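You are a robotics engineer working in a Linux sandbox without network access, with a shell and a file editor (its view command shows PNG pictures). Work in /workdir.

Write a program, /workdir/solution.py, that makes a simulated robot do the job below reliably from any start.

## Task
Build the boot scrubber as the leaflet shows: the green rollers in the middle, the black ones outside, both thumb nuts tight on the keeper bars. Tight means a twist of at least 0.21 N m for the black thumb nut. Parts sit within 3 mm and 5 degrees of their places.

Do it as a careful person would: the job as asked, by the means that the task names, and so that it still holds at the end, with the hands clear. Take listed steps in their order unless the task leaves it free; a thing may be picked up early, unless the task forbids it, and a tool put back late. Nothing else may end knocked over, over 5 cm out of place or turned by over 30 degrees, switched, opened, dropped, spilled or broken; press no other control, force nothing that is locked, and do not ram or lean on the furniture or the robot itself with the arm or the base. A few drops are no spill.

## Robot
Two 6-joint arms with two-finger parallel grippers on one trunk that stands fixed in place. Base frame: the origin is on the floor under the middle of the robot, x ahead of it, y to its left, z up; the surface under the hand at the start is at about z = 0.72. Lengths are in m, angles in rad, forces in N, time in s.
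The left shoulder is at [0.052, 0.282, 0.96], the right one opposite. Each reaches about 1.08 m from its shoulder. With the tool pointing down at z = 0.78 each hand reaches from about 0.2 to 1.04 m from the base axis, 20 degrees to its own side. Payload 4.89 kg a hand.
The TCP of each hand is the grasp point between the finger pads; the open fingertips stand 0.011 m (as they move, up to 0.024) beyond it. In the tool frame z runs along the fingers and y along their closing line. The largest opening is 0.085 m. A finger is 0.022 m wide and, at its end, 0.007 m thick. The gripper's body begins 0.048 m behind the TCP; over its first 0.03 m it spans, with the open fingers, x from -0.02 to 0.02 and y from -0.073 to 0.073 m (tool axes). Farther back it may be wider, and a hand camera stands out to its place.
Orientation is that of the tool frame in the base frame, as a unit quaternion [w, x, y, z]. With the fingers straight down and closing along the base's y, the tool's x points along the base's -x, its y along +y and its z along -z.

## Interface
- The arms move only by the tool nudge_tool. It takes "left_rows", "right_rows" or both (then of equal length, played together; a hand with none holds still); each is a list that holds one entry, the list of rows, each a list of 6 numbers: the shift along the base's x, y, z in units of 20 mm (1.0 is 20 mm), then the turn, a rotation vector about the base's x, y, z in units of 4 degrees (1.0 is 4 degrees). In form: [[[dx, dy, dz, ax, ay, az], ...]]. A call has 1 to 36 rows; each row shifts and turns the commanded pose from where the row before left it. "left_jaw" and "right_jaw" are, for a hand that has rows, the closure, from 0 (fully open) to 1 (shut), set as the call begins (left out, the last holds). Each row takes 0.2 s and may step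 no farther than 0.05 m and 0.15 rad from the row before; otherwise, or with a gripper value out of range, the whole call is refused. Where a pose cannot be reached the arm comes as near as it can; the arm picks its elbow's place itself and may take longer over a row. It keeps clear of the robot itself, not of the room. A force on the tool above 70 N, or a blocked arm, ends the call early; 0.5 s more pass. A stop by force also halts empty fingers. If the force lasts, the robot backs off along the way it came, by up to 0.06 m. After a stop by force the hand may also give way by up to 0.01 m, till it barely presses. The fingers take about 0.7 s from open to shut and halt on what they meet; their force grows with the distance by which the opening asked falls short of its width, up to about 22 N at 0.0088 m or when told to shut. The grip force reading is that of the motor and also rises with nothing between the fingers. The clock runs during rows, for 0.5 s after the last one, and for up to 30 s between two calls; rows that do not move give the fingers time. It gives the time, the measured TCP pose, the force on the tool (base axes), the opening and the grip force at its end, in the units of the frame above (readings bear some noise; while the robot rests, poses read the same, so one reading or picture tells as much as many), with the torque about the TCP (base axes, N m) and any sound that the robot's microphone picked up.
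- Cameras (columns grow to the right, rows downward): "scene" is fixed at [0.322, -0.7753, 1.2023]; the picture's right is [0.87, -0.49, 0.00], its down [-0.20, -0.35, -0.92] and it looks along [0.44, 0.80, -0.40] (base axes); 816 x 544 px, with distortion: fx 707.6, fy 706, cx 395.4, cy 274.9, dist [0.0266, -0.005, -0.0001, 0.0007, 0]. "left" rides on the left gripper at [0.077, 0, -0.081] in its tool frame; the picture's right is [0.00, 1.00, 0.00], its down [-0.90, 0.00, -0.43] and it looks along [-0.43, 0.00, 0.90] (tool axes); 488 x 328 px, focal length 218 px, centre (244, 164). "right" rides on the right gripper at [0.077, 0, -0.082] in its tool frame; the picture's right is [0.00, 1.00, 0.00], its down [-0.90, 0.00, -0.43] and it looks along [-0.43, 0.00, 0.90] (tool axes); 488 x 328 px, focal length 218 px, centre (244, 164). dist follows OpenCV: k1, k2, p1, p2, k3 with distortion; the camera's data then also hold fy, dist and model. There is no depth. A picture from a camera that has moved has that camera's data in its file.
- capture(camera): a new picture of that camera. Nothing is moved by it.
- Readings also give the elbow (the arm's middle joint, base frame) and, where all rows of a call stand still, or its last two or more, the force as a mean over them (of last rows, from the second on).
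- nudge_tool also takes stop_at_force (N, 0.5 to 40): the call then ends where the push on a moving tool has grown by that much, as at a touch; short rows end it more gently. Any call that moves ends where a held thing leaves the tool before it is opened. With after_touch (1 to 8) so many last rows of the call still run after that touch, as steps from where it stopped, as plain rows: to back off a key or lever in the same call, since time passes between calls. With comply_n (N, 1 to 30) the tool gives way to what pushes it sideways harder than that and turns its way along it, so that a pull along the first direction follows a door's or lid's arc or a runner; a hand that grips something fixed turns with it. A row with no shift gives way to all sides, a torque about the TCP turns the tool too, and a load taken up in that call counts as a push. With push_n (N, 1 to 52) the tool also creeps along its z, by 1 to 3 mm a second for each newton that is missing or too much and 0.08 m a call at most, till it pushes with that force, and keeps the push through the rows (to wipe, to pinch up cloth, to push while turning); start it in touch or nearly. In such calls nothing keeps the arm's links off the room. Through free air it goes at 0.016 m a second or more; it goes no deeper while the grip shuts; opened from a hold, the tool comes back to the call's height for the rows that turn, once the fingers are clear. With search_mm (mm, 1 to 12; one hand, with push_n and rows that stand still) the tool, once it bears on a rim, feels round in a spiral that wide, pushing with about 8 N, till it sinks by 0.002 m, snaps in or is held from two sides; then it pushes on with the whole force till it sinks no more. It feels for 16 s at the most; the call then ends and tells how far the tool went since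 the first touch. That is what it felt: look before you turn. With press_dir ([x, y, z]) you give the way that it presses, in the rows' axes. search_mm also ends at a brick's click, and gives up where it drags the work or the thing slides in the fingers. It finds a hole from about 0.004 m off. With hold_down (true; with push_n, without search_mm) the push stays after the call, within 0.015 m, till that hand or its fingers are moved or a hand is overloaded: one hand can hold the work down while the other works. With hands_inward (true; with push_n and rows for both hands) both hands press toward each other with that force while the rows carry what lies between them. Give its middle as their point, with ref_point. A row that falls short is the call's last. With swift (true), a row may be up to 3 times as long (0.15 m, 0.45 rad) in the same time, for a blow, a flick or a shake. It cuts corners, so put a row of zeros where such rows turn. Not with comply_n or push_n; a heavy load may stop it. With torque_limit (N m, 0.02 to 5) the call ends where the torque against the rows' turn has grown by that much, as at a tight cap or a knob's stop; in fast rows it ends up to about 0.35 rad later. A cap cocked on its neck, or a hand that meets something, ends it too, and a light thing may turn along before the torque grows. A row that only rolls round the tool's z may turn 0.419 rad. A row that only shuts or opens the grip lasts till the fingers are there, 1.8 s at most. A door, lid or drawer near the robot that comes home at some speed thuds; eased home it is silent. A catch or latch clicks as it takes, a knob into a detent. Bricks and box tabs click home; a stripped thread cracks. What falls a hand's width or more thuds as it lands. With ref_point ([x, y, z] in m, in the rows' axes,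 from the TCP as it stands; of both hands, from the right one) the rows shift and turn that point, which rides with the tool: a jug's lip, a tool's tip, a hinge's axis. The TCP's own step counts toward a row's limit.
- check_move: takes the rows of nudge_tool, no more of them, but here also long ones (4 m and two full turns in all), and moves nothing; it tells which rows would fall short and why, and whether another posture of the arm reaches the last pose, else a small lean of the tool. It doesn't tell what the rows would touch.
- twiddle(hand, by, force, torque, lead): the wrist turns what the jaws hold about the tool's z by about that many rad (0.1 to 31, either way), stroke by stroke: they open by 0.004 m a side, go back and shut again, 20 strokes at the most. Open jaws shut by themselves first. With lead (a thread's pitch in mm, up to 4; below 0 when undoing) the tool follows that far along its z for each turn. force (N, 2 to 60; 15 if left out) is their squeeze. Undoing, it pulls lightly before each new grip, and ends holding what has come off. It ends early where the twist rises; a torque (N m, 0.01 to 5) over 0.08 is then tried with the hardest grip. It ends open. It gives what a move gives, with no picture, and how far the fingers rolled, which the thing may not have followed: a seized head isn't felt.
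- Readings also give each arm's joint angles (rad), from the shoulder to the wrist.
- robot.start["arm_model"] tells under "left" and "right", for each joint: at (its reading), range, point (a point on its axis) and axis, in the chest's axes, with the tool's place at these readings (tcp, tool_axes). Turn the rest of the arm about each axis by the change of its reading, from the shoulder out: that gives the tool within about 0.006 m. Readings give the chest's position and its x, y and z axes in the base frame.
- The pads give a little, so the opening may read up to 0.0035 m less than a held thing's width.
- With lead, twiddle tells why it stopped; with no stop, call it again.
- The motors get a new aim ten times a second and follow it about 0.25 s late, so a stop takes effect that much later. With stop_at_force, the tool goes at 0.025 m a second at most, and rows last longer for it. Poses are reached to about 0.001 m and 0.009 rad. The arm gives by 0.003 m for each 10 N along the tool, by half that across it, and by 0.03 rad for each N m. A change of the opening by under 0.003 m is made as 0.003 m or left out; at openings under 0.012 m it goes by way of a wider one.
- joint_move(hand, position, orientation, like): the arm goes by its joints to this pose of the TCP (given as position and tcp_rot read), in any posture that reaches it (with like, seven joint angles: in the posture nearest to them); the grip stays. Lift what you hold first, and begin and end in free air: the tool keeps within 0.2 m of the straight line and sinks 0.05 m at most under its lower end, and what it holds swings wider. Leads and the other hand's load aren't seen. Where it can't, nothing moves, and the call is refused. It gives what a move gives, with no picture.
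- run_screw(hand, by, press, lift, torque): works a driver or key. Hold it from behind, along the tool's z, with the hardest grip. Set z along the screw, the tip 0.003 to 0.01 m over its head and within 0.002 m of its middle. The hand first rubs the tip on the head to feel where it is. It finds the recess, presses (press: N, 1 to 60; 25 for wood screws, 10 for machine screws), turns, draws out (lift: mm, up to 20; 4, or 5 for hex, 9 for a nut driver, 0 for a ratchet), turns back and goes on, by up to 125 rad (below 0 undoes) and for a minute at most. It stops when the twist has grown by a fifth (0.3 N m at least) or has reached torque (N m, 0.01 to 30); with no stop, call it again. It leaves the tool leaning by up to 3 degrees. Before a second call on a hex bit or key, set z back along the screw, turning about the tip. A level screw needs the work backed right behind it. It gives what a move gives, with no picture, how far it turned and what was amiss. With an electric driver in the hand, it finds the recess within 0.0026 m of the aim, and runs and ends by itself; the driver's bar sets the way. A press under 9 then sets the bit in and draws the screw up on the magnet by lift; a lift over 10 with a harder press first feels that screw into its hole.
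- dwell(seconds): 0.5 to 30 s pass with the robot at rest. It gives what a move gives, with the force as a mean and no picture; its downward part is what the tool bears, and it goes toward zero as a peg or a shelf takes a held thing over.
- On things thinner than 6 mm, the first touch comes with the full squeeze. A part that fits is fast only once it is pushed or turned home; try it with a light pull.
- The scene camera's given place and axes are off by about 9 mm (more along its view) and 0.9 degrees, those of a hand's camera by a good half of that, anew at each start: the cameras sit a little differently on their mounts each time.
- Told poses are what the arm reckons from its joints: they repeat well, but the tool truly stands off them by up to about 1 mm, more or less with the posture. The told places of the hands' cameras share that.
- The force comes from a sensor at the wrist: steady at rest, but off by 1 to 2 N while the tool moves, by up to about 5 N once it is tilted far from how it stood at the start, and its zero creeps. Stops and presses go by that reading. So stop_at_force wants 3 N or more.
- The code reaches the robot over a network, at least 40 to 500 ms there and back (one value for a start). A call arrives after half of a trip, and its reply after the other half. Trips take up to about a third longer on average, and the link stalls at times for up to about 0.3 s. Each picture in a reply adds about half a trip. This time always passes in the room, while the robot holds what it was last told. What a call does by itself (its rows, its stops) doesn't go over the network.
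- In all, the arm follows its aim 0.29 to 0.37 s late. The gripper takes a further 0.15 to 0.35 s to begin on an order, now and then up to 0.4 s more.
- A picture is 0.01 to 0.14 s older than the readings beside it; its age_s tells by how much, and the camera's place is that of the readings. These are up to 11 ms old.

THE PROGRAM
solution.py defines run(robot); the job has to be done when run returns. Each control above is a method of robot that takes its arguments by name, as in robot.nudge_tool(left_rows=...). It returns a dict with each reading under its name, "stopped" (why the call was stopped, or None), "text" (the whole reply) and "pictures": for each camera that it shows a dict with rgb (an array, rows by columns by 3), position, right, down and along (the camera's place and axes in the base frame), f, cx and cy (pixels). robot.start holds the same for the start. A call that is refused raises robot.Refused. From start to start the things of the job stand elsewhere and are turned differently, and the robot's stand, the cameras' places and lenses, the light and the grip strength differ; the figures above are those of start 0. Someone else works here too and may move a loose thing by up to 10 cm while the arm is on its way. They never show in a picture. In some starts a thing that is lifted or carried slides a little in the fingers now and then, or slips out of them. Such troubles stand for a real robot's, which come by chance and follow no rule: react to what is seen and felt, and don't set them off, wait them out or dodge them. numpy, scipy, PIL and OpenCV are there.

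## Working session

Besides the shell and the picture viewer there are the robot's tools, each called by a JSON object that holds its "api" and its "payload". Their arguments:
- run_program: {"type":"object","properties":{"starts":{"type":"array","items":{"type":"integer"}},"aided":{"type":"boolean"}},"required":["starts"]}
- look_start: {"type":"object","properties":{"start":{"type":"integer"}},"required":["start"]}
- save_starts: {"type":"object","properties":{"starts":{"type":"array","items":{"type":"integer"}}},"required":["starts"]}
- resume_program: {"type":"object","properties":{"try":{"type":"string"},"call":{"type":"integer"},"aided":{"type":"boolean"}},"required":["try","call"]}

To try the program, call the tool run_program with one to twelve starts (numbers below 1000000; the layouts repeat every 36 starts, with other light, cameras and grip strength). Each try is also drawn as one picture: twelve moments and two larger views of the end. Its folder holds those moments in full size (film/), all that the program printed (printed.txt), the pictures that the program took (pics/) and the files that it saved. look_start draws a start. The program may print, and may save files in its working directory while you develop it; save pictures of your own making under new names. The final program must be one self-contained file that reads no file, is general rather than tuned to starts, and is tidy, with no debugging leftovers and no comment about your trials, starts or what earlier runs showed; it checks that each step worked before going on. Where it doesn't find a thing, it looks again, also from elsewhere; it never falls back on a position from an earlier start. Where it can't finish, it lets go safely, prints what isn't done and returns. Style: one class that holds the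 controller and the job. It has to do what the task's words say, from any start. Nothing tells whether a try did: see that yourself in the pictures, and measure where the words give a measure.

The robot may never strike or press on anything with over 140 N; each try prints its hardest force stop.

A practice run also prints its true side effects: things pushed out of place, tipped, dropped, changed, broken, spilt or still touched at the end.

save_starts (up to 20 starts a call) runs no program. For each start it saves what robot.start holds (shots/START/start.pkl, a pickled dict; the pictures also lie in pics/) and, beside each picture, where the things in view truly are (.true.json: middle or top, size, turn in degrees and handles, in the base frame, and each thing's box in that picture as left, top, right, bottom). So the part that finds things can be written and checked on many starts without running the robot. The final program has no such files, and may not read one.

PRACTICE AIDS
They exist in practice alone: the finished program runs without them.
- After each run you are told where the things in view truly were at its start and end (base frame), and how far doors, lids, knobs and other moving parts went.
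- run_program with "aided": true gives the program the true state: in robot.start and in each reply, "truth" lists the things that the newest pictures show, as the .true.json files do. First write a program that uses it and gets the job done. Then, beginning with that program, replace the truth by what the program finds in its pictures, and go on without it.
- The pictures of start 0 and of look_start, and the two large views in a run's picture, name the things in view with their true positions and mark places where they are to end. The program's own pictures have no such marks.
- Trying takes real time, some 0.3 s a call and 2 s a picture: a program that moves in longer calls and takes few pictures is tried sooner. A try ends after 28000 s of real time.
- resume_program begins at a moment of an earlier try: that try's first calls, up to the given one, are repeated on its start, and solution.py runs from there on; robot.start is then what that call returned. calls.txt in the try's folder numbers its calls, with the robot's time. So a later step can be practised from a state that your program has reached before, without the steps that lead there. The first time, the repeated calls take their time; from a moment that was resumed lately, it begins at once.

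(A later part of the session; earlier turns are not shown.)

View /workdir/runs/035_start87/film.png

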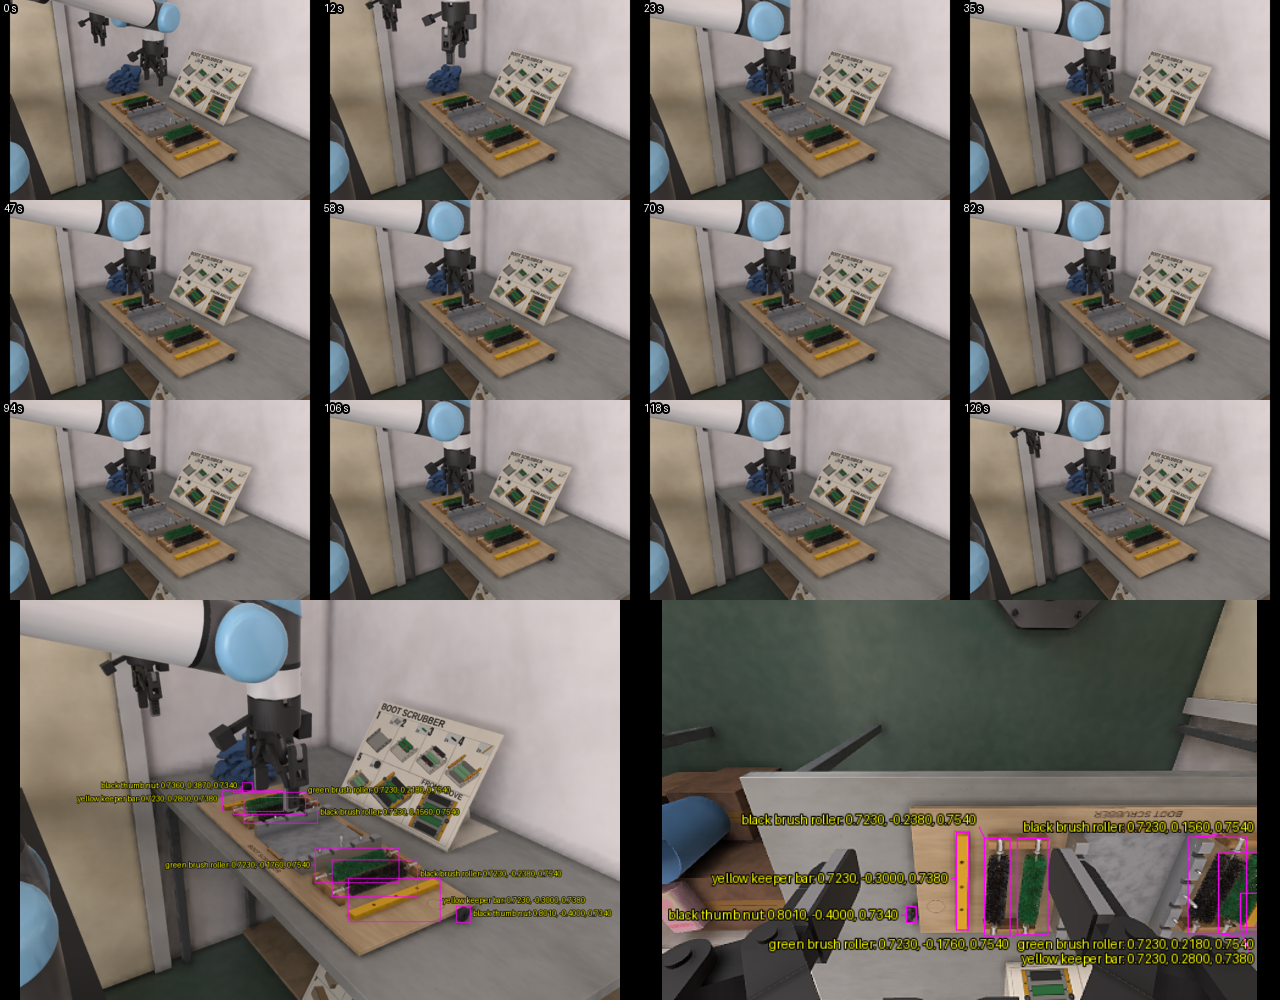

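```bash
cd /workdir && sed -n 1,620p src/d_job.py
```

```text
# ----------------------------------------------------------------------------- the job

PARKED = {"right": shift(0.45, -0.31, 1.03) @ DOWN, "left": shift(0.45, 0.31, 1.03) @ DOWN}
BENCH_AREA = (-0.21, 0.35, -0.61, 0.61)
BEHIND_BOARD = (0.116, 0.37, -0.61, 0.61)
FRAME_AREA = (-0.2, 0.2, -0.3, 0.3)         # where a part may lie on top of other things
THREAD_LENGTH = 6 * MM          # that a nut runs down, after sliding onto its stud
SURE_SCORE = 1.12               # of 2; below it, what looks like a part may be a shadow
CRAMPED = 7                     # the cost from which a grip has too little room to be sure
MOST_STEPS = 36
TRIAL_TWISTS = (0.28,) * 6 + (0.25, 0.23)   # N m, for each round; a nut is tight from 0.21 on


class ScrubberBuilder:
    """Controls the robot and takes it through the leaflet's steps."""

    def __init__(self, robot):
        self.robot = robot
        self.state = robot.start
        chest = np.array(self.state["chest position"])
        self.arms = {h: arm_geometry(self.state["arm_model"][h], chest) for h in HANDS}
        self.told_mounts = {h: inv(self.tool(h)) @ self.told_camera(self.state["pictures"][h])
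                            for h in HANDS}
        self.mounts = dict(self.told_mounts)    # the cameras' poses in the tools' axes
        self.woods = {h: np.array([170.0, 142.0, 115.0]) for h in HANDS}
        self.kit = None
        self.kits = {}                          # the kit's pose as each calibrated hand has it
        self.hand = HANDS[0]                    # the one at work; the other is parked
        self.held = None
        self.loose = []
        self.leaflet = None
        self.cloth = []
        self.fitted = set()
        self.twists = {}                        # that the tightened nuts have borne
        self.failed_takes = []                  # the tool's poses in grips that came to nothing
        self.wary = False                       # once things may lie where they aren't expected

    # ---- readings and plain moves

    def tool(self, hand=None):
        hand = hand or self.hand
        w, x, y, z = self.state[hand + "_tcp_rot"]
        pose = shift(*self.state[hand + "_position"])
        pose[:3, :3] = Rotation.from_quat([x, y, z, w]).as_matrix()
        return pose

    def opening(self, hand=None):
        return self.state[(hand or self.hand) + "_gripper_width"]

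    def play(self, rows, opening=None, **options):
        """Plays rows on the working hand and returns why they were stopped, if they were."""
        if opening is not None:
            options[self.hand + "_jaw"] = float(np.clip(1 - opening / FULL_OPENING, 0, 1))
        for first in range(0, len(rows), 36):
            options[self.hand + "_rows"] = [np.asarray(rows[first:first + 36], float).tolist()]
            self.state = self.robot.nudge_tool(**options)
            self.check_hold()
            if self.state["stopped"]:
                return self.state["stopped"]
        return None

    def move(self, goal, step=0.035, turn_step=0.12, **options):
        poses = way(self.arms[self.hand], self.tool(), goal, step, turn_step)
        rows = [np.r_[(b[:3, 3] - a[:3, 3]) / 0.02,
                      cv2.Rodrigues(b[:3, :3] @ a[:3, :3].T)[0].ravel() / (4 * DEG)]
                for a, b in zip(poses, poses[1:])]
        return self.play(rows, **options)

    def go(self, goal, **options):
        """A move through free air, which has to arrive. A wary low move ends at a touch."""
        if self.wary and min(self.tool()[2, 3], goal[2, 3]) < BENCH_Z + 0.15:
            options["stop_at_force"] = 9
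        stopped = self.move(goal, **options)
        if stopped or norm(self.tool()[:3, 3] - goal[:3, 3]) > 8 * MM:
            raise Trouble(f"the {self.hand} hand did not arrive: {stopped}")

    def go_exactly(self, goal):
        for _ in range(4):
            miss = inv(self.tool()) @ goal
            if norm(miss[:3, 3]) < 0.35 * MM and norm(cv2.Rodrigues(miss[:3, :3])[0]) < 0.004:
                return
            self.go(goal, step=0.015)

    def set_opening(self, opening):
        self.play([np.zeros(6)], opening)

    def check_hold(self):
        """Notices when the held part has turned between the fingers, or has left them."""
        if self.held and (self.opening() < self.held.width - 5 * MM
                          or "left the tool" in (self.state["stopped"] or "")):
            self.state = self.robot.dwell(seconds=1.0)
            kind, self.held.width = self.held.kind, self.opening()
            if self.opening() > 3 * MM:
                raise Trouble(f"the {kind} slipped between the fingers")
            self.held = None
            raise Trouble(f"the {kind} slipped out of the fingers")

    # ---- keeping clear

    def obstacles(self, but=None):
        """Two lists of (pose, solids): what things lie on, and everything else."""
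        leaflet = self.kit @ LEAFLET_KEEP_OUT if self.leaflet is None else self.leaflet
        others = [(self.kit, FRAME + CLEATS + CRADLES + WALLS + self.cloth), (leaflet, [LEAFLET])]
        others += [(self.kit @ PLACES[name][1], KINDS[PLACES[name][0]].solids)
                   for name in self.fitted]
        others += [(part.pose, KINDS[part.kind].solids) for part in self.loose
                   if part is not but and part.score > SURE_SCORE]
        return [(self.kit, [BOARD, BENCH])], others

    def reach_cost(self, hand, tool):
        stand = posture(self.arms[hand], tool)
        from_idle_hand = norm(stand.links[:, :2] - PARKED[OTHER[hand]][:2, 3], axis=1).min()
        if stand.spare < 14 * MM or abs(stand.roll) > 2.8 or from_idle_hand < 0.22:
            return math.inf
        lean = math.acos(np.clip(-tool[2, 2], -1, 1))
        return ((lean / (20 * DEG)) ** 2 + max(0, 2 - stand.spare / 0.02)
                + 0.2 * abs(stand.roll) + 3 * max(0, abs(stand.roll) - 2.3))

    def room_cost(self, hand, option, obstacles, wanted):
        """What it costs that hand and arm have less than the wanted room around them."""
        ground, others = obstacles
        links = posture(self.arms[hand], option.tool).links
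        if clearance(ground + others, links, LINK_RADII) < 0:
            return math.inf
        points = moved(option.tool, hand_skin(round(option.opening / MM)))
        gaps = np.array([clearance(ground, points) * 1.5, clearance(others, points)])
        if gaps.min() < wanted / 4 - 2 * MM:
            return math.inf
        return 8 * (np.maximum(1 - gaps / wanted, 0) ** 2).sum()

    def cheapest(self, hand, options, obstacles, wanted=4 * MM, limit=math.inf):
        """The option with the least cost, once reach and room are counted in."""
        best = NO_OPTION._replace(cost=limit)
        rated = [o._replace(cost=o.cost + self.reach_cost(hand, o.tool)) for o in options
                 if o.tool[2, 2] < -0.45 and o.cost < limit]
        for option in sorted(rated, key=lambda o: o.cost):
            if option.cost >= best.cost:
                break
            cost = option.cost + self.room_cost(hand, option, obstacles, wanted)
            if cost < best.cost:
                best = option._replace(cost=cost)
        return best if best.tool is not None else NO_OPTION

    def travel(self, goal, opening=None):
        """Goes to a pose by the lowest route that keeps hand, arm and load clear."""
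        arm, start = self.arms[self.hand], self.tool()
        ground, others = self.obstacles()
        points = [hand_skin(round(width / MM)) for width in {self.opening(), opening or 0} if width]
        if self.held:
            points += [moved(self.held.pose, skin(body, 12 * MM))
                       for body in KINDS[self.held.kind].solids]
        points = np.vstack(points or [hand_skin(0)])

        def room(pose):
            stand = posture(arm, pose)
            return min(clearance(ground + others, moved(pose, points)), stand.spare * 4,
                       clearance(others, stand.links, LINK_RADII) + 15 * MM, 15 * MM)

        def raised(pose, height):
            return shift(z=max(0, self.kit[2, 3] + height - pose[2, 3])) @ pose

        enough = min(room(start), room(goal)) - 1 * MM
        best = (-math.inf, None)
        for height in (0, 0.10, 0.125, 0.16, 0.21, 0.28):
            stops = [start, raised(start, height), raised(goal, height), goal]
            legs = [(a, b) for a, b in zip(stops, stops[1:]) if not np.allclose(a, b)]
            least = min((room(pose) for a, b in legs for pose in way(arm, a, b, 0.015, 0.12)),
                        default=enough)
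            if least > best[0]:
                best = (least, legs)
            if least >= enough:
                break
        if best[0] < min(enough, 0) - 2 * MM:
            raise Trouble(f"no clear way for the {self.hand} hand")
        for _, stop in best[1]:
            self.go(stop, opening=opening, step=0.025 if self.held else 0.035)

    def use(self, hand):
        """Sets this hand to work, after parking the other one."""
        idle = OTHER[hand]
        if norm((self.tool(idle) - PARKED[idle])[:3, 3]) > 0.02:
            self.hand = idle
            self.travel(PARKED[idle], FULL_OPENING)
        self.hand = hand
        self.kit = self.kits.get(hand, self.kit)

    def withdraw(self, length):
        """Draws the tool straight back."""
        self.move(self.tool() @ shift(z=-length), step=0.012)

    # ---- pictures

    @staticmethod
    def told_camera(picture):
        pose = shift(*picture["position"])
        axes = np.array([picture["right"], picture["down"], picture["along"]]).T
        pose[:3, :3] = Rotation.from_matrix(axes).as_matrix()
        return pose

    def make_view(self, hand, picture):
        tool = self.told_camera(picture) @ inv(self.told_mounts[hand])
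        tool[:3, 3] = self.state[hand + "_position"]
        view = SimpleNamespace(
            rgb=cv2.GaussianBlur(np.asarray(picture["rgb"], np.float32), (0, 0), 0.7) + 4,
            tool=tool, camera=tool @ self.mounts[hand], focal=picture["f"],
            centre=np.array([picture["cx"], picture["cy"]]) - 0.5)
        hidden = cover(view, tool, finger_solids(self.opening(hand)) + [KNUCKLES],
                       3 if hand in self.kits else 14)
        view.free = (~hidden).astype(np.float32)
        if self.kit is not None:
            wood = is_wood(view.rgb) & cover(view, self.kit, [BOARD]) & ~hidden
            if wood.sum() > 1500:
                self.woods[hand] = np.median(view.rgb[wood], axis=0)
        view.features, view.masks = colour_maps(view.rgb, self.woods[hand])
        return view

    def look(self, hand=None):
        hand = hand or self.hand
        self.state = self.robot.dwell(seconds=0.5)
        self.check_hold()
        return self.make_view(hand, self.robot.capture(camera=hand)["pictures"][hand])

    def viewpoints(self, hand, target, slants, span, yaws, angles):
        """Tool poses from which the camera sees the target from `span` away, one for each
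        slant (a horizontal vector, in radians off straight down), and their cost. The target
        shows at one of `angles` off the tool's z. Far targets are seen from nearer the arm,
        and hemmed-in ones from farther away."""
        outward = (target - self.arms[hand].shoulder) * (1, 1, 0)
        obstacles = self.obstacles()
        best = (math.inf, None)
        for farther, extra in itertools.product((0, 0.06, 0.12), np.arange(0, 41, 8) * DEG):
            cost = farther / 0.015 + extra / (8 * DEG)
            if cost >= best[0]:
                continue
            chosen = []
            for slant in slants:
                slant = slant + outward / norm(outward) * extra
                sight = turn(*np.cross(slant, UP))[:3, :3] @ -UP
                options = []
                for yaw, angle in itertools.product(yaws, angles):
                    level = turn(z=yaw) @ DOWN
                    ray = level[:3, :3] @ (-math.sin(angle * DEG), 0, math.cos(angle * DEG))
                    tool = turn(*swing(ray, sight)) @ level
                    tool[:3, 3] = (target - (span + farther) * sight
                                   - tool[:3, :3] @ self.mounts[hand][:3, 3])
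                    options.append(Option(0, tool, FULL_OPENING))
                chosen.append(self.cheapest(hand, options, obstacles, 25 * MM))
            cost += np.mean([option.cost for option in chosen])
            if cost < best[0]:
                best = (cost, [option.tool for option in chosen])
        return best

    def look_at(self, target, slants, span, yaws, angles=(0, 14, 27), hands=None):
        """Pictures of a target, taken by the hand that is best placed for them."""
        plans = [(self.viewpoints(hand, target, slants, span, yaws, angles), hand)
                 for hand in hands or self.kits]
        (_, tools), hand = min(plans, key=lambda plan: plan[0][0] + 0.7 * (plan[1] != self.hand))
        views = []
        for tool in tools or []:
            self.use(hand)
            self.travel(tool, FULL_OPENING)
            views.append(self.look())
        return views

    def look_closely(self, kind, pose):
        """Pictures of a part from several sides; a long part lies across them."""
        yaw = bearing(self.kit if kind == "thumb nut" else pose)
        if kind == "thumb nut":
            azimuths, slant, span, yaws = (0, 120, 240), 20, 0.17, range(0, 360, 45)
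        else:
            azimuths, slant, span, yaws = (90, 270), 13, 0.22, (90, 270)
        slants = [turn(z=yaw + a * DEG)[:3, 0] * slant * DEG for a in azimuths]
        return self.look_at(pose[:3, 3], slants, span, [yaw + a * DEG for a in yaws])

    # ---- finding the kit

    @staticmethod
    def spot_kit(views):
        """The rough pose of the board, from the wood around the grey frame."""
        cell, origin = 5 * MM, shift(0.2, -0.8, BENCH_Z + BOARD_THICKNESS)
        chart = plan_view(views, [is_wood(view.rgb).astype(np.float32) for view in views],
                          origin, (220, 340), cell)
        patches = [(-0.19, 0.17, -0.41, 0.41, -0.5), (-0.155, 0.135, -0.375, 0.375, 1.0),
                   (-0.11, 0.11, -0.25, 0.25, 0.0), (-0.1, 0.1, -0.1, 0.1, -0.5)]
        angles = np.arange(-70, 71, 2) * DEG
        return next(matches(chart, origin, patches, angles, 0.9, cell), (None, 0))[0]

    def find_kit(self):
        """Looks for the board from where the hands are, then from higher up and to the sides."""
        views = [self.look(hand) for hand in HANDS]
        kit = self.spot_kit(views)
        for yaw, hand in itertools.product((0, 50, -50), HANDS):
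            if kit is None:
                self.hand = hand
                self.go(shift(z=0.12) @ PARKED[hand] @ turn(z=yaw * DEG), opening=FULL_OPENING)
                views.append(self.look())
                kit = self.spot_kit(views)
        if kit is None:
            raise Trouble("the kit's board is not to be seen")
        self.kit = kit

    def calibrate(self, hand):
        """Finds the kit's pose, and how the hand's camera sits, from views of the frame."""
< truncated lines 304-351 >
... = np.linspace(view.camera[:3, 3], corners, 60)[:-2].reshape(-1, 3)
        for pose, solids in self.obstacles(but=part)[1]:
            for body in solids:
                if clearance([(pose, [body])], sight_lines) < -2 * MM:
                    view = masked(view, cover(view, pose, [body], 2))
        return view

    def follow_kit(self, views, marks):
        """Corrects the kit's pose by what these views show of its marks, if they show them.
        A large change means that the board has slid, which holds for both hands."""
        pose, fit = fit_pose(self.without_fitted(views), marks, self.kit, (1, 1, 0.5, 0, 0, 0.15))
        self.debug("follow", fit=fit, views=views, marks=marks, pose=pose)
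        if fit.match > 0.45:
            if norm(fit.change[:2]) > 1.5 * MM:
                self.kits = {h: pose @ inv(self.kit) @ kit for h, kit in self.kits.items()}
            self.kit = self.kits[self.hand] = pose
        return fit.match > 0.45

    # ---- finding the parts

    def chart(self, views, colour, height, area=BENCH_AREA):
        """A map of a colour in an area at this height above the board, and the map's origin."""
        x0, x1, y0, y1 = area
        origin = self.kit @ shift(x0, y0, height)
        shape = round((x1 - x0) / CELL), round((y1 - y0) / CELL)
        return plan_view(views, [view.masks[colour] for view in views], origin, shape), origin

    def find_bystanders(self, views):
        """Finds the leaflet, whose pictures look like parts, and any cloth on the bench."""
        for view in views:
            blue, bench = view.rgb[..., 2], cover(view, self.kit, [BARE_BENCH])
            white = blue > 1.27 * np.median(blue[bench] if bench.any() else blue)
            view.masks["white"] = white.astype(np.float32)
        chart, origin = self.chart(views, "white", -BOARD_THICKNESS, BEHIND_BOARD)
        patches = [(-0.03, 0.014, -0.24, 0.24, -1.0), (0, 0.014, -0.21, 0.21, 1.0)]
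        foot, _ = next(matches(chart, origin, patches, np.arange(-24, 25) * DEG, 1.1), (None, 0))
        if foot is not None:
            self.leaflet = foot @ turn(y=LEAFLET_LEAN)
            self.debug("leaflet", pose=foot)
        chart, origin = self.chart(views, "blue", 0.01)
        blue = cv2.morphologyEx(np.uint8(chart > 0), cv2.MORPH_OPEN, np.ones((5, 5), np.uint8))
        self.cloth = []
        for column, row, columns, rows, area in cv2.connectedComponentsWithStats(blue)[2][1:]:
            if area > 500:
                x, y = ((inv(self.kit) @ origin)[:2, 3] + (row * CELL, column * CELL)) / MM
                x1, y1 = x + rows * CELL / MM, y + columns * CELL / MM
                self.cloth += [solid((x + inset, x1 - inset), (y + inset, y1 - inset), (-12, top))
                               for inset, top in ((15, 25), (32, 140))]

    def spot_parts(self, views, least_score=0.55):
        """The loose parts that these views show, scored by their colour and their edges."""
        if self.leaflet is not None:
            views = [masked(view, cover(view, self.leaflet, [LEAFLET_PRINT])) for view in views]
        known = [(PLACES[name][0], self.kit @ PLACES[name][1]) for name in self.fitted]
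        parts = []
        for name, kind in KINDS.items():
            alike = [(pose, KINDS[other].solids) for other, pose
                     in known + [(part.kind, part.pose) for part in parts]
                     if KINDS[other].colour == kind.colour]
            rest = views
            for pose, solids in alike:
                rest = [masked(view, cover(view, pose, solids, 3)) for view in rest]
            angles = np.arange(0, 180, 45 if name == "thumb nut" else 4) * DEG
            found = []
            for rise, area in ((0, BENCH_AREA), (0.025, FRAME_AREA), (0.05, FRAME_AREA)):
                chart, origin = self.chart(rest, kind.colour, kind.height + rise, area)
                found += [(score - 2 * rise, rise, pose) for pose, score in itertools.islice(
                    matches(chart, origin, kind.blob, angles, least_score), 4)]
            for score, rise, pose in found:
                if not any(other > score and level != rise and norm((rival - pose)[:2, 3]) < 0.05
                           for other, level, rival in found):
                    better, fit = fit_pose(views, kind.marks, pose, (5, 5, 8, 0, 4, 3),
                                           (8, 6, 4, 3, 2))
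                    parts.append(SimpleNamespace(kind=name, score=min(score, 1) + fit.match,
                                                 pose=better if fit.match > 0.35 else pose))
        return parts

    def survey(self):
        """Looks over the bench from above and lists the loose parts."""
        ahead, yaw = self.kit[:3, 0], bearing(self.kit)
        views = []
        for s in sorted(SIDES, reverse=self.hand == "left"):
            for x, y, slant, span in ((0, 0.29, 15, 0.44), (0.12, 0.17, 12, 0.37)):
                views += self.look_at(moved(self.kit, (x, s * y, 0)), [slant * DEG * ahead], span,
                                      [yaw], [15])
        self.find_bystanders(views)
        self.loose = self.spot_parts(views)
        self.debug("survey", views=views)

    def inspect(self, part):
        """Looks closely at a listed part and its neighbours. Returns it as measured, or None
        if it is not there."""
        for _ in range(3):
            kind, aim = part.kind, part.pose[:3, 3]
            views = self.look_closely(kind, part.pose)
            near = [p for p in self.spot_parts(views) if norm(p.pose[:3, 3] - aim) < 0.13]
            self.loose = near + [p for p in self.loose if norm(p.pose[:3, 3] - aim) > 0.12]
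            alike = [p for p in near if p.kind == kind]
            if not alike:
                return None
            part = max(alike, key=lambda p: p.score - 4 * norm(p.pose[:3, 3] - aim))
            if norm((part.pose[:3, 3] - aim)[:2]) < 30 * MM:
                break
        level = levelled(part.pose)
        spread = (4, 4, 5, 15, 15, 0) if kind == "thumb nut" else (6, 4, 5, 15, 4, 3)
        starts = level @ attitudes(kind)
        pose, fit = best_fit(views, KINDS[kind].marks, starts, spread)
        for axis, s in itertools.product(np.eye(3), SIDES):
            if fit.match < 0.7:
                pose, fit = max((pose, fit), best_fit(
                    views, KINDS[kind].marks, shift(*axis * s * 5 * MM) @ starts, spread),
                    key=lambda result: result[1].match)
        part.pose = tidied(kind, pose, self.kit[:3, 0])
        share = colour_share(views, KINDS[kind], part.pose)
        self.debug("inspect", kind, fit=fit, share=share, pose=part.pose, views=views, level=level)
        if fit.match > 0.4 and share > 0.5:
            part.score = 2.0
            return part
        self.loose = [p for p in self.loose if p is not part]
        return None

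    def search(self, kind):
        """Looks for a kind of part from many places, until it shows."""
        yaws = bearing(self.kit) + np.arange(-90, 91, 45) * DEG
        for y, x in itertools.product((0, -0.2, 0.2, -0.42, 0.42), (0.12, -0.08)):
            views = self.look_at(moved(self.kit, (x, y, 0)), [np.zeros(3)], 0.3, yaws, [14])
            for part in self.spot_parts(views, 0.4):
                if part.kind == kind:
                    part = self.inspect(part)
                    if part:
                        return part
        return None

    def find(self, kind):
        """A loose part of this kind, measured closely. One on the frame goes first, as it would
        be in the way of the others."""
        def merit(part):
            on_frame = part.score > SURE_SCORE and norm((part.pose - self.kit)[:2, 3]) < 0.14
            return min(part.score, 1.5) + on_frame - 0.3 * norm((part.pose - self.tool())[:3, 3])

        for fresh in (False, True):
            if fresh:
                self.survey()
            for _ in range(5):
                listed = [part for part in self.loose if part.kind == kind]
                part = listed and self.inspect(max(listed, key=merit))
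                if part:
                    return part
        part = self.search(kind)
        if part is None:
            raise Trouble(f"no loose {kind} is to be seen")
        return part

    # ---- taking and putting

    def best_put(self, hand, grip, goals, obstacles, limit=math.inf):
        """The cheapest way to let go of a part at one of the goals (cost, pose, note)."""
        return self.cheapest(hand, [
            Option(cost + extra_cost, pose @ grip.pose, grip.width + extra, (pose, note))
            for cost, pose, note in goals for extra, extra_cost in ((9 * MM, 0), (5 * MM, 1))],
            obstacles, limit=limit)

    def failure_cost(self, tool):
        """What it costs to take a part much as it has been tried in vain."""
        changes = [inv(tool) @ failed for failed in self.failed_takes]
        return sum(12 * math.exp(-(norm(change[:3, 3]) / (20 * MM)) ** 2
                                 - (norm(cv2.Rodrigues(change[:3, :3])[0]) / (30 * DEG)) ** 2)
                   for change in changes)

    def plan(self, part, choices, goals):
        """The hand, the grip, and the tool's poses to take a part and to put it at a goal."""
        obstacles = self.obstacles(but=part)
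        best = SimpleNamespace(cost=math.inf, take=NO_OPTION)
        turned = [part.pose @ spin for spin in spins(part.kind)]
        for grip in sorted(choices, key=lambda grip: grip.cost):
            tools = [(self.failure_cost(pose @ grip.pose), pose @ grip.pose) for pose in turned]
            options = [Option(cost + extra_cost, tool, grip.width + extra) for cost, tool in tools
                       for extra, extra_cost in ((16 * MM, 0), (10 * MM, 0.7), (5 * MM, 3))]
            for hand in self.kits:
                cost = grip.cost + 0.5 * (hand != self.hand)
                take = self.cheapest(hand, options, obstacles, limit=best.cost - cost)
                if take.tool is not None:
                    put = self.best_put(hand, grip, goals, obstacles, best.cost - cost - take.cost)
                    if put.tool is not None:
                        best = SimpleNamespace(cost=cost + take.cost + put.cost, hand=hand,
                                               grip=grip, take=take, put=put)
        return best

    def seats(self, part):
        """The open places for a part, as goals. Far slots go first, while there is room."""
        goals = []
        for name, (kind, place) in PLACES.items():
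            if kind == part.kind and name not in self.fitted:
                pose = self.kit @ shift(z=THREAD_LENGTH * (kind == "thumb nut")) @ place
                cost = 3 * norm(pose[:2, 3] - part.pose[:2, 3])
                if name.startswith("near") and name.replace("near", "far") not in self.fitted:
                    cost += 6
                goals += [(cost + 20 * abs(spin[1, 2]), pose @ spin, name) for spin in spins(kind)]
        return goals

    def free_spots(self, kind, origin, but=None):
        """The resting spots that have room for a part, as goals."""
        _, others = self.obstacles(but)
        points = np.vstack([skin(body, 10 * MM) for body in KINDS[kind].solids[:1]])
        goals = []
        for cost, spot in resting_spots(kind):
            pose = self.kit @ spot
            room = clearance(others, moved(pose, points))
            if room > 8 * MM:
                rolls = spins(kind) if "roller" in kind else [turn()]
                cost += 3 * norm(pose[:2, 3] - origin[:2]) + max(0, 3 - room / (12 * MM))
                goals += [(cost, pose @ roll, None) for roll in rolls]
        return goals

    def shoves(self, part):
        """The ways to push a long part lengthwise to where it can be gripped with ease, each as
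        (cost, hand, the tool's pose behind its end, the shift). One that lies nearly square to
        the kit is pushed squarely, along the walls that hem it in."""
        obstacles = self.obstacles(but=part)
        body = np.vstack([skin(body, 10 * MM) for body in KINDS[part.kind].solids])
        skew = math.remainder(bearing(part.pose) - bearing(self.kit), math.pi / 2)
        squared = turn(z=-skew * (abs(skew) < 10 * DEG))
        for hand, flip in itertools.product(self.kits, (0, math.pi)):
            level = levelled(part.pose) @ turn(z=flip)
            end = level @ shift(x=-BAR.half[0]) @ squared
            pushes = [Option(cost + self.failure_cost(end @ pose), end @ pose, 0)
                      for cost, pose in pushing_poses()]
            worst = np.zeros(len(pushes))
            for length in np.arange(0, 0.17, 0.01):
                slide = shift(*end[:3, 0] * length)
                off_middle = np.abs((inv(self.kit) @ slide @ level)[:3, 3] - BOARD.centre)
                if (clearance(obstacles[1], moved(slide @ part.pose, body)) < -4 * MM
                        or (off_middle > BOARD.half - 15 * MM)[:2].any()):
                    break
                for i in np.flatnonzero(worst < math.inf):
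                    there = pushes[i]._replace(tool=slide @ pushes[i].tool)
                    worst[i] = max(worst[i], self.cheapest(hand, [there], obstacles).cost)
                takes = [Option(grip.cost, slide @ level @ spin @ grip.pose, grip.width + 16 * MM)
                         for grip in seating_grips(part.kind) for spin in (turn(), turn(z=math.pi))]
                cost = worst.min() + self.cheapest(hand, takes, obstacles, limit=CRAMPED).cost
                if length > 0.015 and cost < math.inf:
                    yield cost + 20 * length, hand, pushes[worst.argmin()].tool, slide

    def shove(self, part):
        """Pushes a hemmed-in bar or roller into the open with shut fingers, if there is a way."""
        ways = [] if part.kind == "thumb nut" else list(self.shoves(part))
        if not ways:
            return False
        _, hand, tool, slide = min(ways, key=lambda way: way[0])
        self.debug("shove", part.kind, round(_, 1), slide[:3, 3] * 1000)
        self.failed_takes.append(tool)
        self.use(hand)
        self.travel(shift(z=0.045) @ tool, 0)
        if self.move(tool, step=4 * MM, stop_at_force=6):
            raise Trouble(f"the fingers met something on their way behind the {part.kind}")
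        for _ in range(3):
            if not self.move(slide @ tool, step=5 * MM, stop_at_force=8):
                break
        self.move(shift(*slide[:3, 3] / norm(slide[:3, 3]) * -4 * MM) @ self.tool())
        self.withdraw(0.055)
        part.pose = slide @ part.pose
        return True

    def take(self, part, plan):
        """Takes a part, after a last look that it still lies where it was measured."""
        kind, tool = KINDS[part.kind], plan.take.tool
        self.failed_takes.append(tool)
        self.use(plan.hand)
        self.travel(tool @ shift(z=-0.055), plan.take.opening)
        view = self.without_screens(self.look(), part)
```

```bash
cd /workdir && sed -n 300,355p src/d_job.py; echo ......; sed -n 620,1000p src/d_job.py
```

```text
        self.kit = kit

    def calibrate(self, hand):
        """Finds the kit's pose, and how the hand's camera sits, from views of the frame."""
        ahead, left, yaw = self.kit[:3, 0], self.kit[:3, 1], bearing(self.kit)
        near = -1 if hand == "right" else 1
        stations = [(0, 0, 14 * ahead, 0.27), (0, 90, 14 * left, 0.24), (0, 0, 34 * ahead, 0.22),
                    (-0.09 * near, 0, 14 * ahead, 0.19), (0, -90, -14 * left, 0.24),
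                    (0, 90 * -near, 34 * -near * left, 0.22), (0.09 * near, 0, 14 * ahead, 0.19)]
        if self.viewpoints(hand, self.kit[:3, 3], [14 * DEG * ahead], 0.27, [yaw], [14])[0] > 8:
            return
        views = [view for y, spin, slant, span in stations for view in self.look_at(
            moved(self.kit, (0, y, 0.02)), [slant * DEG], span, [yaw + spin * DEG], [14], [hand])]

        def kit(change):
            return self.kit @ shift(*change[6:9]) @ turn(z=change[9])

        marks = self.frame_marks()
        sights = [(view, marks, lambda c, view=view: inv(view.camera @ nudge(c)) @ kit(c))
                  for view in self.without_fitted(views)]
        spread = np.multiply([4, 4, 8, 0.5, 0.5, 0.5, 6, 6, 1, 1.5],
                             [MM] * 3 + [DEG] * 3 + [MM] * 3 + [DEG])
        fit = Fit(None, 0, 0)
        for x, y, depth, reach in itertools.product((0, 7, -7), (0, 7, -7), (0, 12, -12), (10, 18)):
            if fit.match < 0.85:
                guess = np.array([0, 0, depth, 0, 0, 0, x, y, 0, 0]) * MM
                fit = max(fit, fit_edges(sights, spread, (reach, reach, 8, 5, 3, 2, 2), guess),
                          key=lambda fit: fit.match)
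        self.debug("calib", hand, fit=fit, views=views)
        if len(views) > 3 and fit.match > 0.7:
            self.mounts[hand] = self.mounts[hand] @ nudge(fit.change)
            self.kit = self.kits[hand] = kit(fit.change)

    def frame_marks(self):
        """What shows of the frame, with the bars that are on it."""
        marks = list(FLOOR_MARKS)
        for s, name in zip(SIDES, ("right keeper bar", "left keeper bar")):
            marks += fitted_bar_marks(s) if name in self.fitted else wall_marks(s)
        return marks

    def without_fitted(self, views):
        """The views without the fitted rollers and nuts, which hide some of the frame."""
        for kind, place in (PLACES[name] for name in self.fitted):
            if kind != "keeper bar":
                views = [masked(view, cover(view, self.kit @ place, KINDS[kind].solids[:1], 3))
                         for view in views]
        return views

    def without_screens(self, view, part):
        """The view without the things that stand between the camera and a part."""
        corners = moved(part.pose, vertices(KINDS[part.kind].solids[0], 8))
        sight_lines = np.linspace(view.camera[:3, 3], corners, 60)[:-2].reshape(-1, 3)
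        for pose, solids in self.obstacles(but=part)[1]:
            for body in solids:
                if clearance([(pose, [body])], sight_lines) < -2 * MM:
                    view = masked(view, cover(view, pose, [body], 2))
......
        view = self.without_screens(self.look(), part)
        pose, fit = fit_pose([view], kind.marks, part.pose, (1.5, 1.5, 0.5, 0.5, 0.3, 0.5))
        share = colour_share([view], kind, pose)
        self.debug("pre", part.kind, fit=fit, share=share, pose=pose, views=[view], plan=plan)
        if fit.points > 20:
            if fit.match < 0.4 or share < 0.5 or norm(fit.change[:3]) > 4 * MM:
                raise Trouble(f"the {part.kind} no longer lies where it was")
            tool = pose @ inv(part.pose) @ tool
        self.go(tool @ shift(z=-0.04))
        self.move(tool, step=4 * MM, stop_at_force=6)
        if norm(self.tool()[:3, 3] - tool[:3, 3]) > 3.5 * MM:
            raise Trouble(f"the fingers met something on their way to the {part.kind}")
        self.set_opening(0)
        narrowest = plan.grip.width - plan.grip.slack
        if not narrowest - 3.5 * MM < self.opening() < plan.grip.width + 3.5 * MM:
            self.let_go(max(plan.take.opening, self.opening() + 8 * MM))
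            raise Trouble(f"the fingers did not close on the {part.kind}")
        self.held = SimpleNamespace(kind=part.kind, width=narrowest, pose=inv(plan.grip.pose))
        self.loose = [other for other in self.loose if other is not part]
        if self.move(shift(z=0.045) @ self.tool(), step=5 * MM, stop_at_force=15):
            self.move(tool, step=2 * MM, stop_at_force=20)
            self.let_go(plan.take.opening)
            raise Trouble(f"the {part.kind} is caught on something")
        self.failed_takes.pop()

    def measure_held(self, view, trust):
        """Corrects the held part's pose in the tool's axes. The fingers leave it only the
        freedom to slide and turn between them; it is taken to have slid far only if that
        matches the picture better by `trust`."""
        kind = KINDS[self.held.kind]
        if self.opening() > kind.width + 1.8 * MM:
            raise Trouble(f"the {self.held.kind} lies askew in the fingers")
        free = (4, 0.4, 0.4, 0.2, 0.2, 0.2) if kind.solids[0] is BRUSH else (4, 0.4, 2, 0.2, 2, 0.2)
        start = view.tool @ self.held.pose
        pose, fit = fit_pose([view], kind.marks, start, free)
        pivot = shift(*(inv(self.held.pose)[:3, 3]))
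        slid, other = best_fit([view], kind.marks,
                               start @ pivot @ slides(self.held.kind) @ inv(pivot), free)
        self.debug("held", self.held.kind, fit=fit, pose=pose, views=[view], start=start,
                   other=other.match, slid=inv(start) @ slid)
        if (other.match > fit.match + trust
                or colour_share([view], kind, pose, kind.stretches) < 0.5):
            pose, fit = slid, other
        if fit.match < 0.35 or colour_share([view], kind, pose, kind.stretches) < 0.5:
            raise Trouble(f"the {self.held.kind} is not seen as it should lie in the fingers")
        self.held.pose = inv(view.tool) @ pose

    def grip_held(self):
        return Grip(0, inv(self.held.pose), max(self.held.width, self.opening()))

    def let_go(self, opening):
        self.held = None
        self.set_opening(opening)
        self.withdraw(0.055)

    def lay_down(self, put):
        """Lays the held part on the board."""
        pose, _ = put.note
        kind = self.held.kind
        self.travel(shift(z=0.035) @ put.tool)
        self.move(shift(z=-0.006) @ put.tool, step=3 * MM, stop_at_force=4)
        self.let_go(put.opening)
        self.loose.append(SimpleNamespace(kind=kind, pose=pose, score=2.0))

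    def seat(self, put):
        """Lowers the held part into its place, lets go of it and returns the place's name."""
        goal, name = put.note
        kind, place = self.held.kind, inv(self.kit) @ goal
        entry, hover, beside = {"keeper bar": (0.03, 0.036, 0.03),
                                "thumb nut": (0.012, 0.02, -0.04)}.get(kind, (0.016, 0.04, 0.05))
        for attempt in range(4):
            tool = self.kit @ place @ inv(self.held.pose)
            aside = tool[:3, 0] * (1, 1, 0) * beside
            outboard = self.kit[:3, 1] * np.sign(place[1, 3])
            if "roller" not in kind and outboard @ tool[:3, 0] < 0.5:
                aside += 0.04 * outboard
            self.travel(shift(*(aside + hover * UP)) @ tool)
            view = self.look()
            self.measure_held(view, 0.15 if attempt < 2 else 0.02)
            load = cover(view, view.tool @ self.held.pose, KINDS[kind].solids, 4)
            stud = STUD_MARKS[int(place[1, 3] > 0)]
            if not self.follow_kit([masked(view, load)],
                                   [stud] if kind == "thumb nut" else self.frame_marks()):
                self.wary = True
            tool = self.kit @ place @ inv(self.held.pose)
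            if norm((tool - put.tool)[:3, 3]) > 3 * MM:
                put = self.best_put(self.hand, self.grip_held(), [(0, self.kit @ place, name)],
                                    self.obstacles())
                if put.tool is None:
                    raise Trouble(f"the {kind} has slid too far in the fingers")
            self.go(shift(z=hover) @ tool, step=0.015)
            self.go_exactly(shift(z=entry) @ tool)
            self.debug("entry", name)
            if self.insert(tool, feel=attempt > 0):
                self.debug("seated", name)
                self.let_go(put.opening)
                return name
            self.move(shift(z=hover) @ self.tool(), step=0.01)
        raise Trouble(f"the {name} does not go into its place")

    def insert(self, tool, feel):
        """Lowers the tool to this pose, and tells whether it got there. If the part stops short,
        it may feel for the way in. A roller hangs less surely in the fingers than the rest."""
        def height():
            return self.tool()[2, 3] - tool[2, 3]

        self.move(shift(z=-3 * MM) @ tool, step=1.5 * MM, stop_at_force=5)
        self.debug("insert", self.held.kind, height=height())
        if feel and height() > 2.2 * MM:
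            self.play([np.zeros(6)] * 2, push_n=8, search_mm=4, press_dir=[0, 0, -1])
            self.debug("search", self.held.kind, height=height())
            return height() < (4 if "roller" in self.held.kind else 2.2) * MM
        return height() < 2.2 * MM

    # ---- checking and tightening

    def sits_well(self, name, views):
        """Whether the views show the part in its place, or a nut on its way down to it."""
        kind, place = PLACES[name]
        is_nut = kind == "thumb nut"
        for other in self.fitted:
            if PLACES[other][1][2, 3] > place[2, 3]:
                views = [masked(view, cover(view, self.kit @ PLACES[other][1],
                                            KINDS[PLACES[other][0]].solids, 3)) for view in views]
        for rise in (1, 0.5, 0) if is_nut and name not in self.twists else (0,):
            start = self.kit @ shift(z=rise * THREAD_LENGTH) @ place
            pose, fit = fit_pose(views, KINDS[kind].marks, start, (2, 2, 2, 2, 2, 2))
            share = colour_share(views, KINDS[kind], pose, KINDS[kind].stretches)
            angle = angle_between(pose[:3, 2 * is_nut], start[:3, 2 * is_nut])
            self.debug("sits", name, fit=fit, share=share, pose=pose, views=views, angle=angle)
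            if (fit.match > 0.4 and share > 0.45 and norm(fit.change[:3]) < 2.8 * MM
                    and angle < (5 if is_nut else 1.6) * DEG):
                return True
        return False

    def look_at_frame(self):
        ahead = bearing(self.kit)
        slants = [turn(z=ahead + azimuth * DEG)[:3, 0] * 18 * DEG for azimuth in (0, 110, -110)]
        return self.look_at(moved(self.kit, (0, 0, 0.035)), slants, 0.25,
                            ahead + np.array([-90, 0, 90]) * DEG, [14, 22])

    def review(self):
        """Looks at the frame and strikes off the fitted parts that don't sit in their places."""
        views = self.look_at_frame()
        if not self.follow_kit(views, self.frame_marks()):
            self.kits = {}
            raise Trouble("the frame is not seen where it was")
        for name, (kind, place) in PLACES.items():
            if (name in self.fitted and not self.sits_well(name, views)
                    and not self.sits_well(name, self.look_closely(kind, self.kit @ place))):
                self.fitted.remove(name)
                self.twists.pop(name, None)
                raise Trouble(f"the {name} does not sit right")

    def tighten(self, name):
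        """Runs a nut down its stud until it is felt to be tight."""
        def upright(hand):
            nut = self.kits[hand] @ PLACES[name][1] @ seating_grips("thumb nut")[0].pose
            return min((nut @ turn(z=yaw * DEG) for yaw in range(0, 360, 30)),
                       key=lambda tool: self.reach_cost(hand, tool))

        self.use(min(self.kits, key=lambda h: self.reach_cost(h, upright(h)) + (h != self.hand)))
        tool = upright(self.hand)
        self.travel(shift(z=0.03) @ tool, 0.042)
        if self.move(shift(z=THREAD_LENGTH - 1 * MM) @ tool, step=4 * MM, stop_at_force=6):
            raise Trouble(f"the fingers met something on their way to the {name}")
        for twist in TRIAL_TWISTS:
            self.state = self.robot.twiddle(hand=self.hand, by=20, force=15, lead=1.0, torque=0.24)
            self.debug("twiddle", name, height=self.tool()[2, 3] - tool[2, 3])
            ended_early = self.state["stopped"] or self.state["fingers rolled"] < 12
            if ended_early and self.bears(twist, tool):
                self.twists[name] = twist
                self.withdraw(0.055)
                return
        raise Trouble(f"the {name} does not get tight")

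    def bears(self, twist, tool):
        """Whether the nut at this pose of the tool stands up to a twist, turned slowly on."""
        self.go(shift(z=1 * MM) @ tool, opening=0.042)
        self.set_opening(0)
        if abs(self.opening() - KINDS["thumb nut"].width) > 4 * MM:
            self.let_go(0.042)
            raise Trouble("the fingers do not find the thumb nut on its stud")
        stopped = self.play([[0, 0, 0, 0, 0, -0.5]] * 25, torque_limit=twist)
        self.debug("bears", twist, height=self.tool()[2, 3] - tool[2, 3])
        self.set_opening(0.042)
        return "torque grew" in (stopped or "")

    # ---- the steps

    def fit_one(self, kind):
        """Brings one part of this kind to a place, or else to where it lies handier."""
        part = self.find(kind)
        for name in PLACES:
            if (PLACES[name][0] == kind and name not in self.fitted
                    and norm((self.kit @ PLACES[name][1] - part.pose)[:3, 3]) < 9 * MM
                    and self.sits_well(name, self.look_closely(kind, part.pose))):
                self.loose = [other for other in self.loose if other is not part]
                self.fitted.add(name)
                return
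        tilt = angle_between(part.pose[:3, 2], UP)
        upright = tilt < {"thumb nut": 9, "keeper bar": 35}.get(kind, 90) * DEG
        plan = self.plan(part, seating_grips(kind) if upright else [], self.seats(part))
        direct = plan.cost < math.inf
        if not direct:
            spots = self.free_spots(kind, part.pose[:3, 3], part)
            plan = self.plan(part, shifting_grips(kind), spots)
        if plan.take.cost > CRAMPED and self.shove(part):
            print(f"A {kind} was pushed into the open.")
        elif plan.cost == math.inf:
            raise Trouble(f"no grip reaches the {kind}")
        elif direct:
            self.take(part, plan)
            self.fitted.add(self.seat(plan.put))
            self.review()
        else:
            self.take(part, plan)
            self.lay_down(plan.put)
            print(f"A {kind} was laid handier.")

    def free_hand(self):
        """Lays down what the working hand holds, and lifts the hand clear."""
        if self.held:
            spots = [(cost + rise / MM, shift(z=rise) @ pose, note) for rise in (0, 12 * MM)
                     for cost, pose, note in self.free_spots(self.held.kind, self.tool()[:3, 3])]
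            put = self.best_put(self.hand, self.grip_held(), spots, self.obstacles())
            try:
                if put.tool is not None:
                    self.lay_down(put)
            except Trouble as trouble:
                print(f"While laying a part down, {trouble}.")
        if self.held:
            self.move(shift(z=-0.3) @ self.tool(), step=5 * MM, stop_at_force=4)
            self.let_go(self.opening() + 8 * MM)
        elif self.tool()[2, 3] < BENCH_Z + 0.11:
            self.withdraw(0.05)

    def left_to_do(self):
        """The nuts that wait to be tightened, and the places that wait for their parts."""
        slack = [name for name in PLACES if PLACES[name][0] == "thumb nut"
                 and name in self.fitted and name not in self.twists]
        return slack, [name for name in PLACES if name not in self.fitted]

    def set_up(self):
        """Finds the kit, calibrates each hand that can work at it, and lists the parts."""
        self.find_kit()
        for hand in HANDS:
            try:
                self.calibrate(hand)
            except Trouble as trouble:
                print(f"Going on without the {hand} hand: {trouble}.")
        if not self.kits:
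            raise Trouble("neither hand has measured the frame")
        self.survey()

    def build(self):
        """Does the next step until none is left. After any trouble, it takes stock afresh."""
        troubled = False
        for _ in range(MOST_STEPS):
            try:
                if troubled:
                    self.free_hand()
                if not self.kits:
                    self.set_up()
                if troubled:
                    self.review()
                    self.survey()
                troubled = False
                slack, vacant = self.left_to_do()
                if slack:
                    self.tighten(slack[0])
                    self.review()
                elif vacant:
                    self.fit_one(PLACES[vacant[0]][0])
                else:
                    return
            except (Trouble, self.robot.Refused) as trouble:
                print(f"Trying again: {trouble}.")
                troubled = self.wary = True

    def stand_clear(self):
        """Lets go of anything that is still held, and parks the working hand."""
        for _ in range(3):
            try:
                self.free_hand()
                if self.kit is not None:
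                    self.travel(PARKED[self.hand], FULL_OPENING)
                return
            except (Trouble, self.robot.Refused) as trouble:
                print(f"While standing clear, {trouble}.")

    def run(self):
        self.build()
        self.stand_clear()
        slack, vacant = self.left_to_do()
        for name in vacant:
            print(f"Not done: the {name} is not in its place.")
        for name in slack:
            print(f"Not done: the {name} is not tight.")
        if not slack and not vacant:
            print(f"Built; both thumb nuts bore {min(self.twists.values())} N m.")

    def debug(self, *args, **kwargs):
        pass


def run(robot):
    ScrubberBuilder(robot).run()
```

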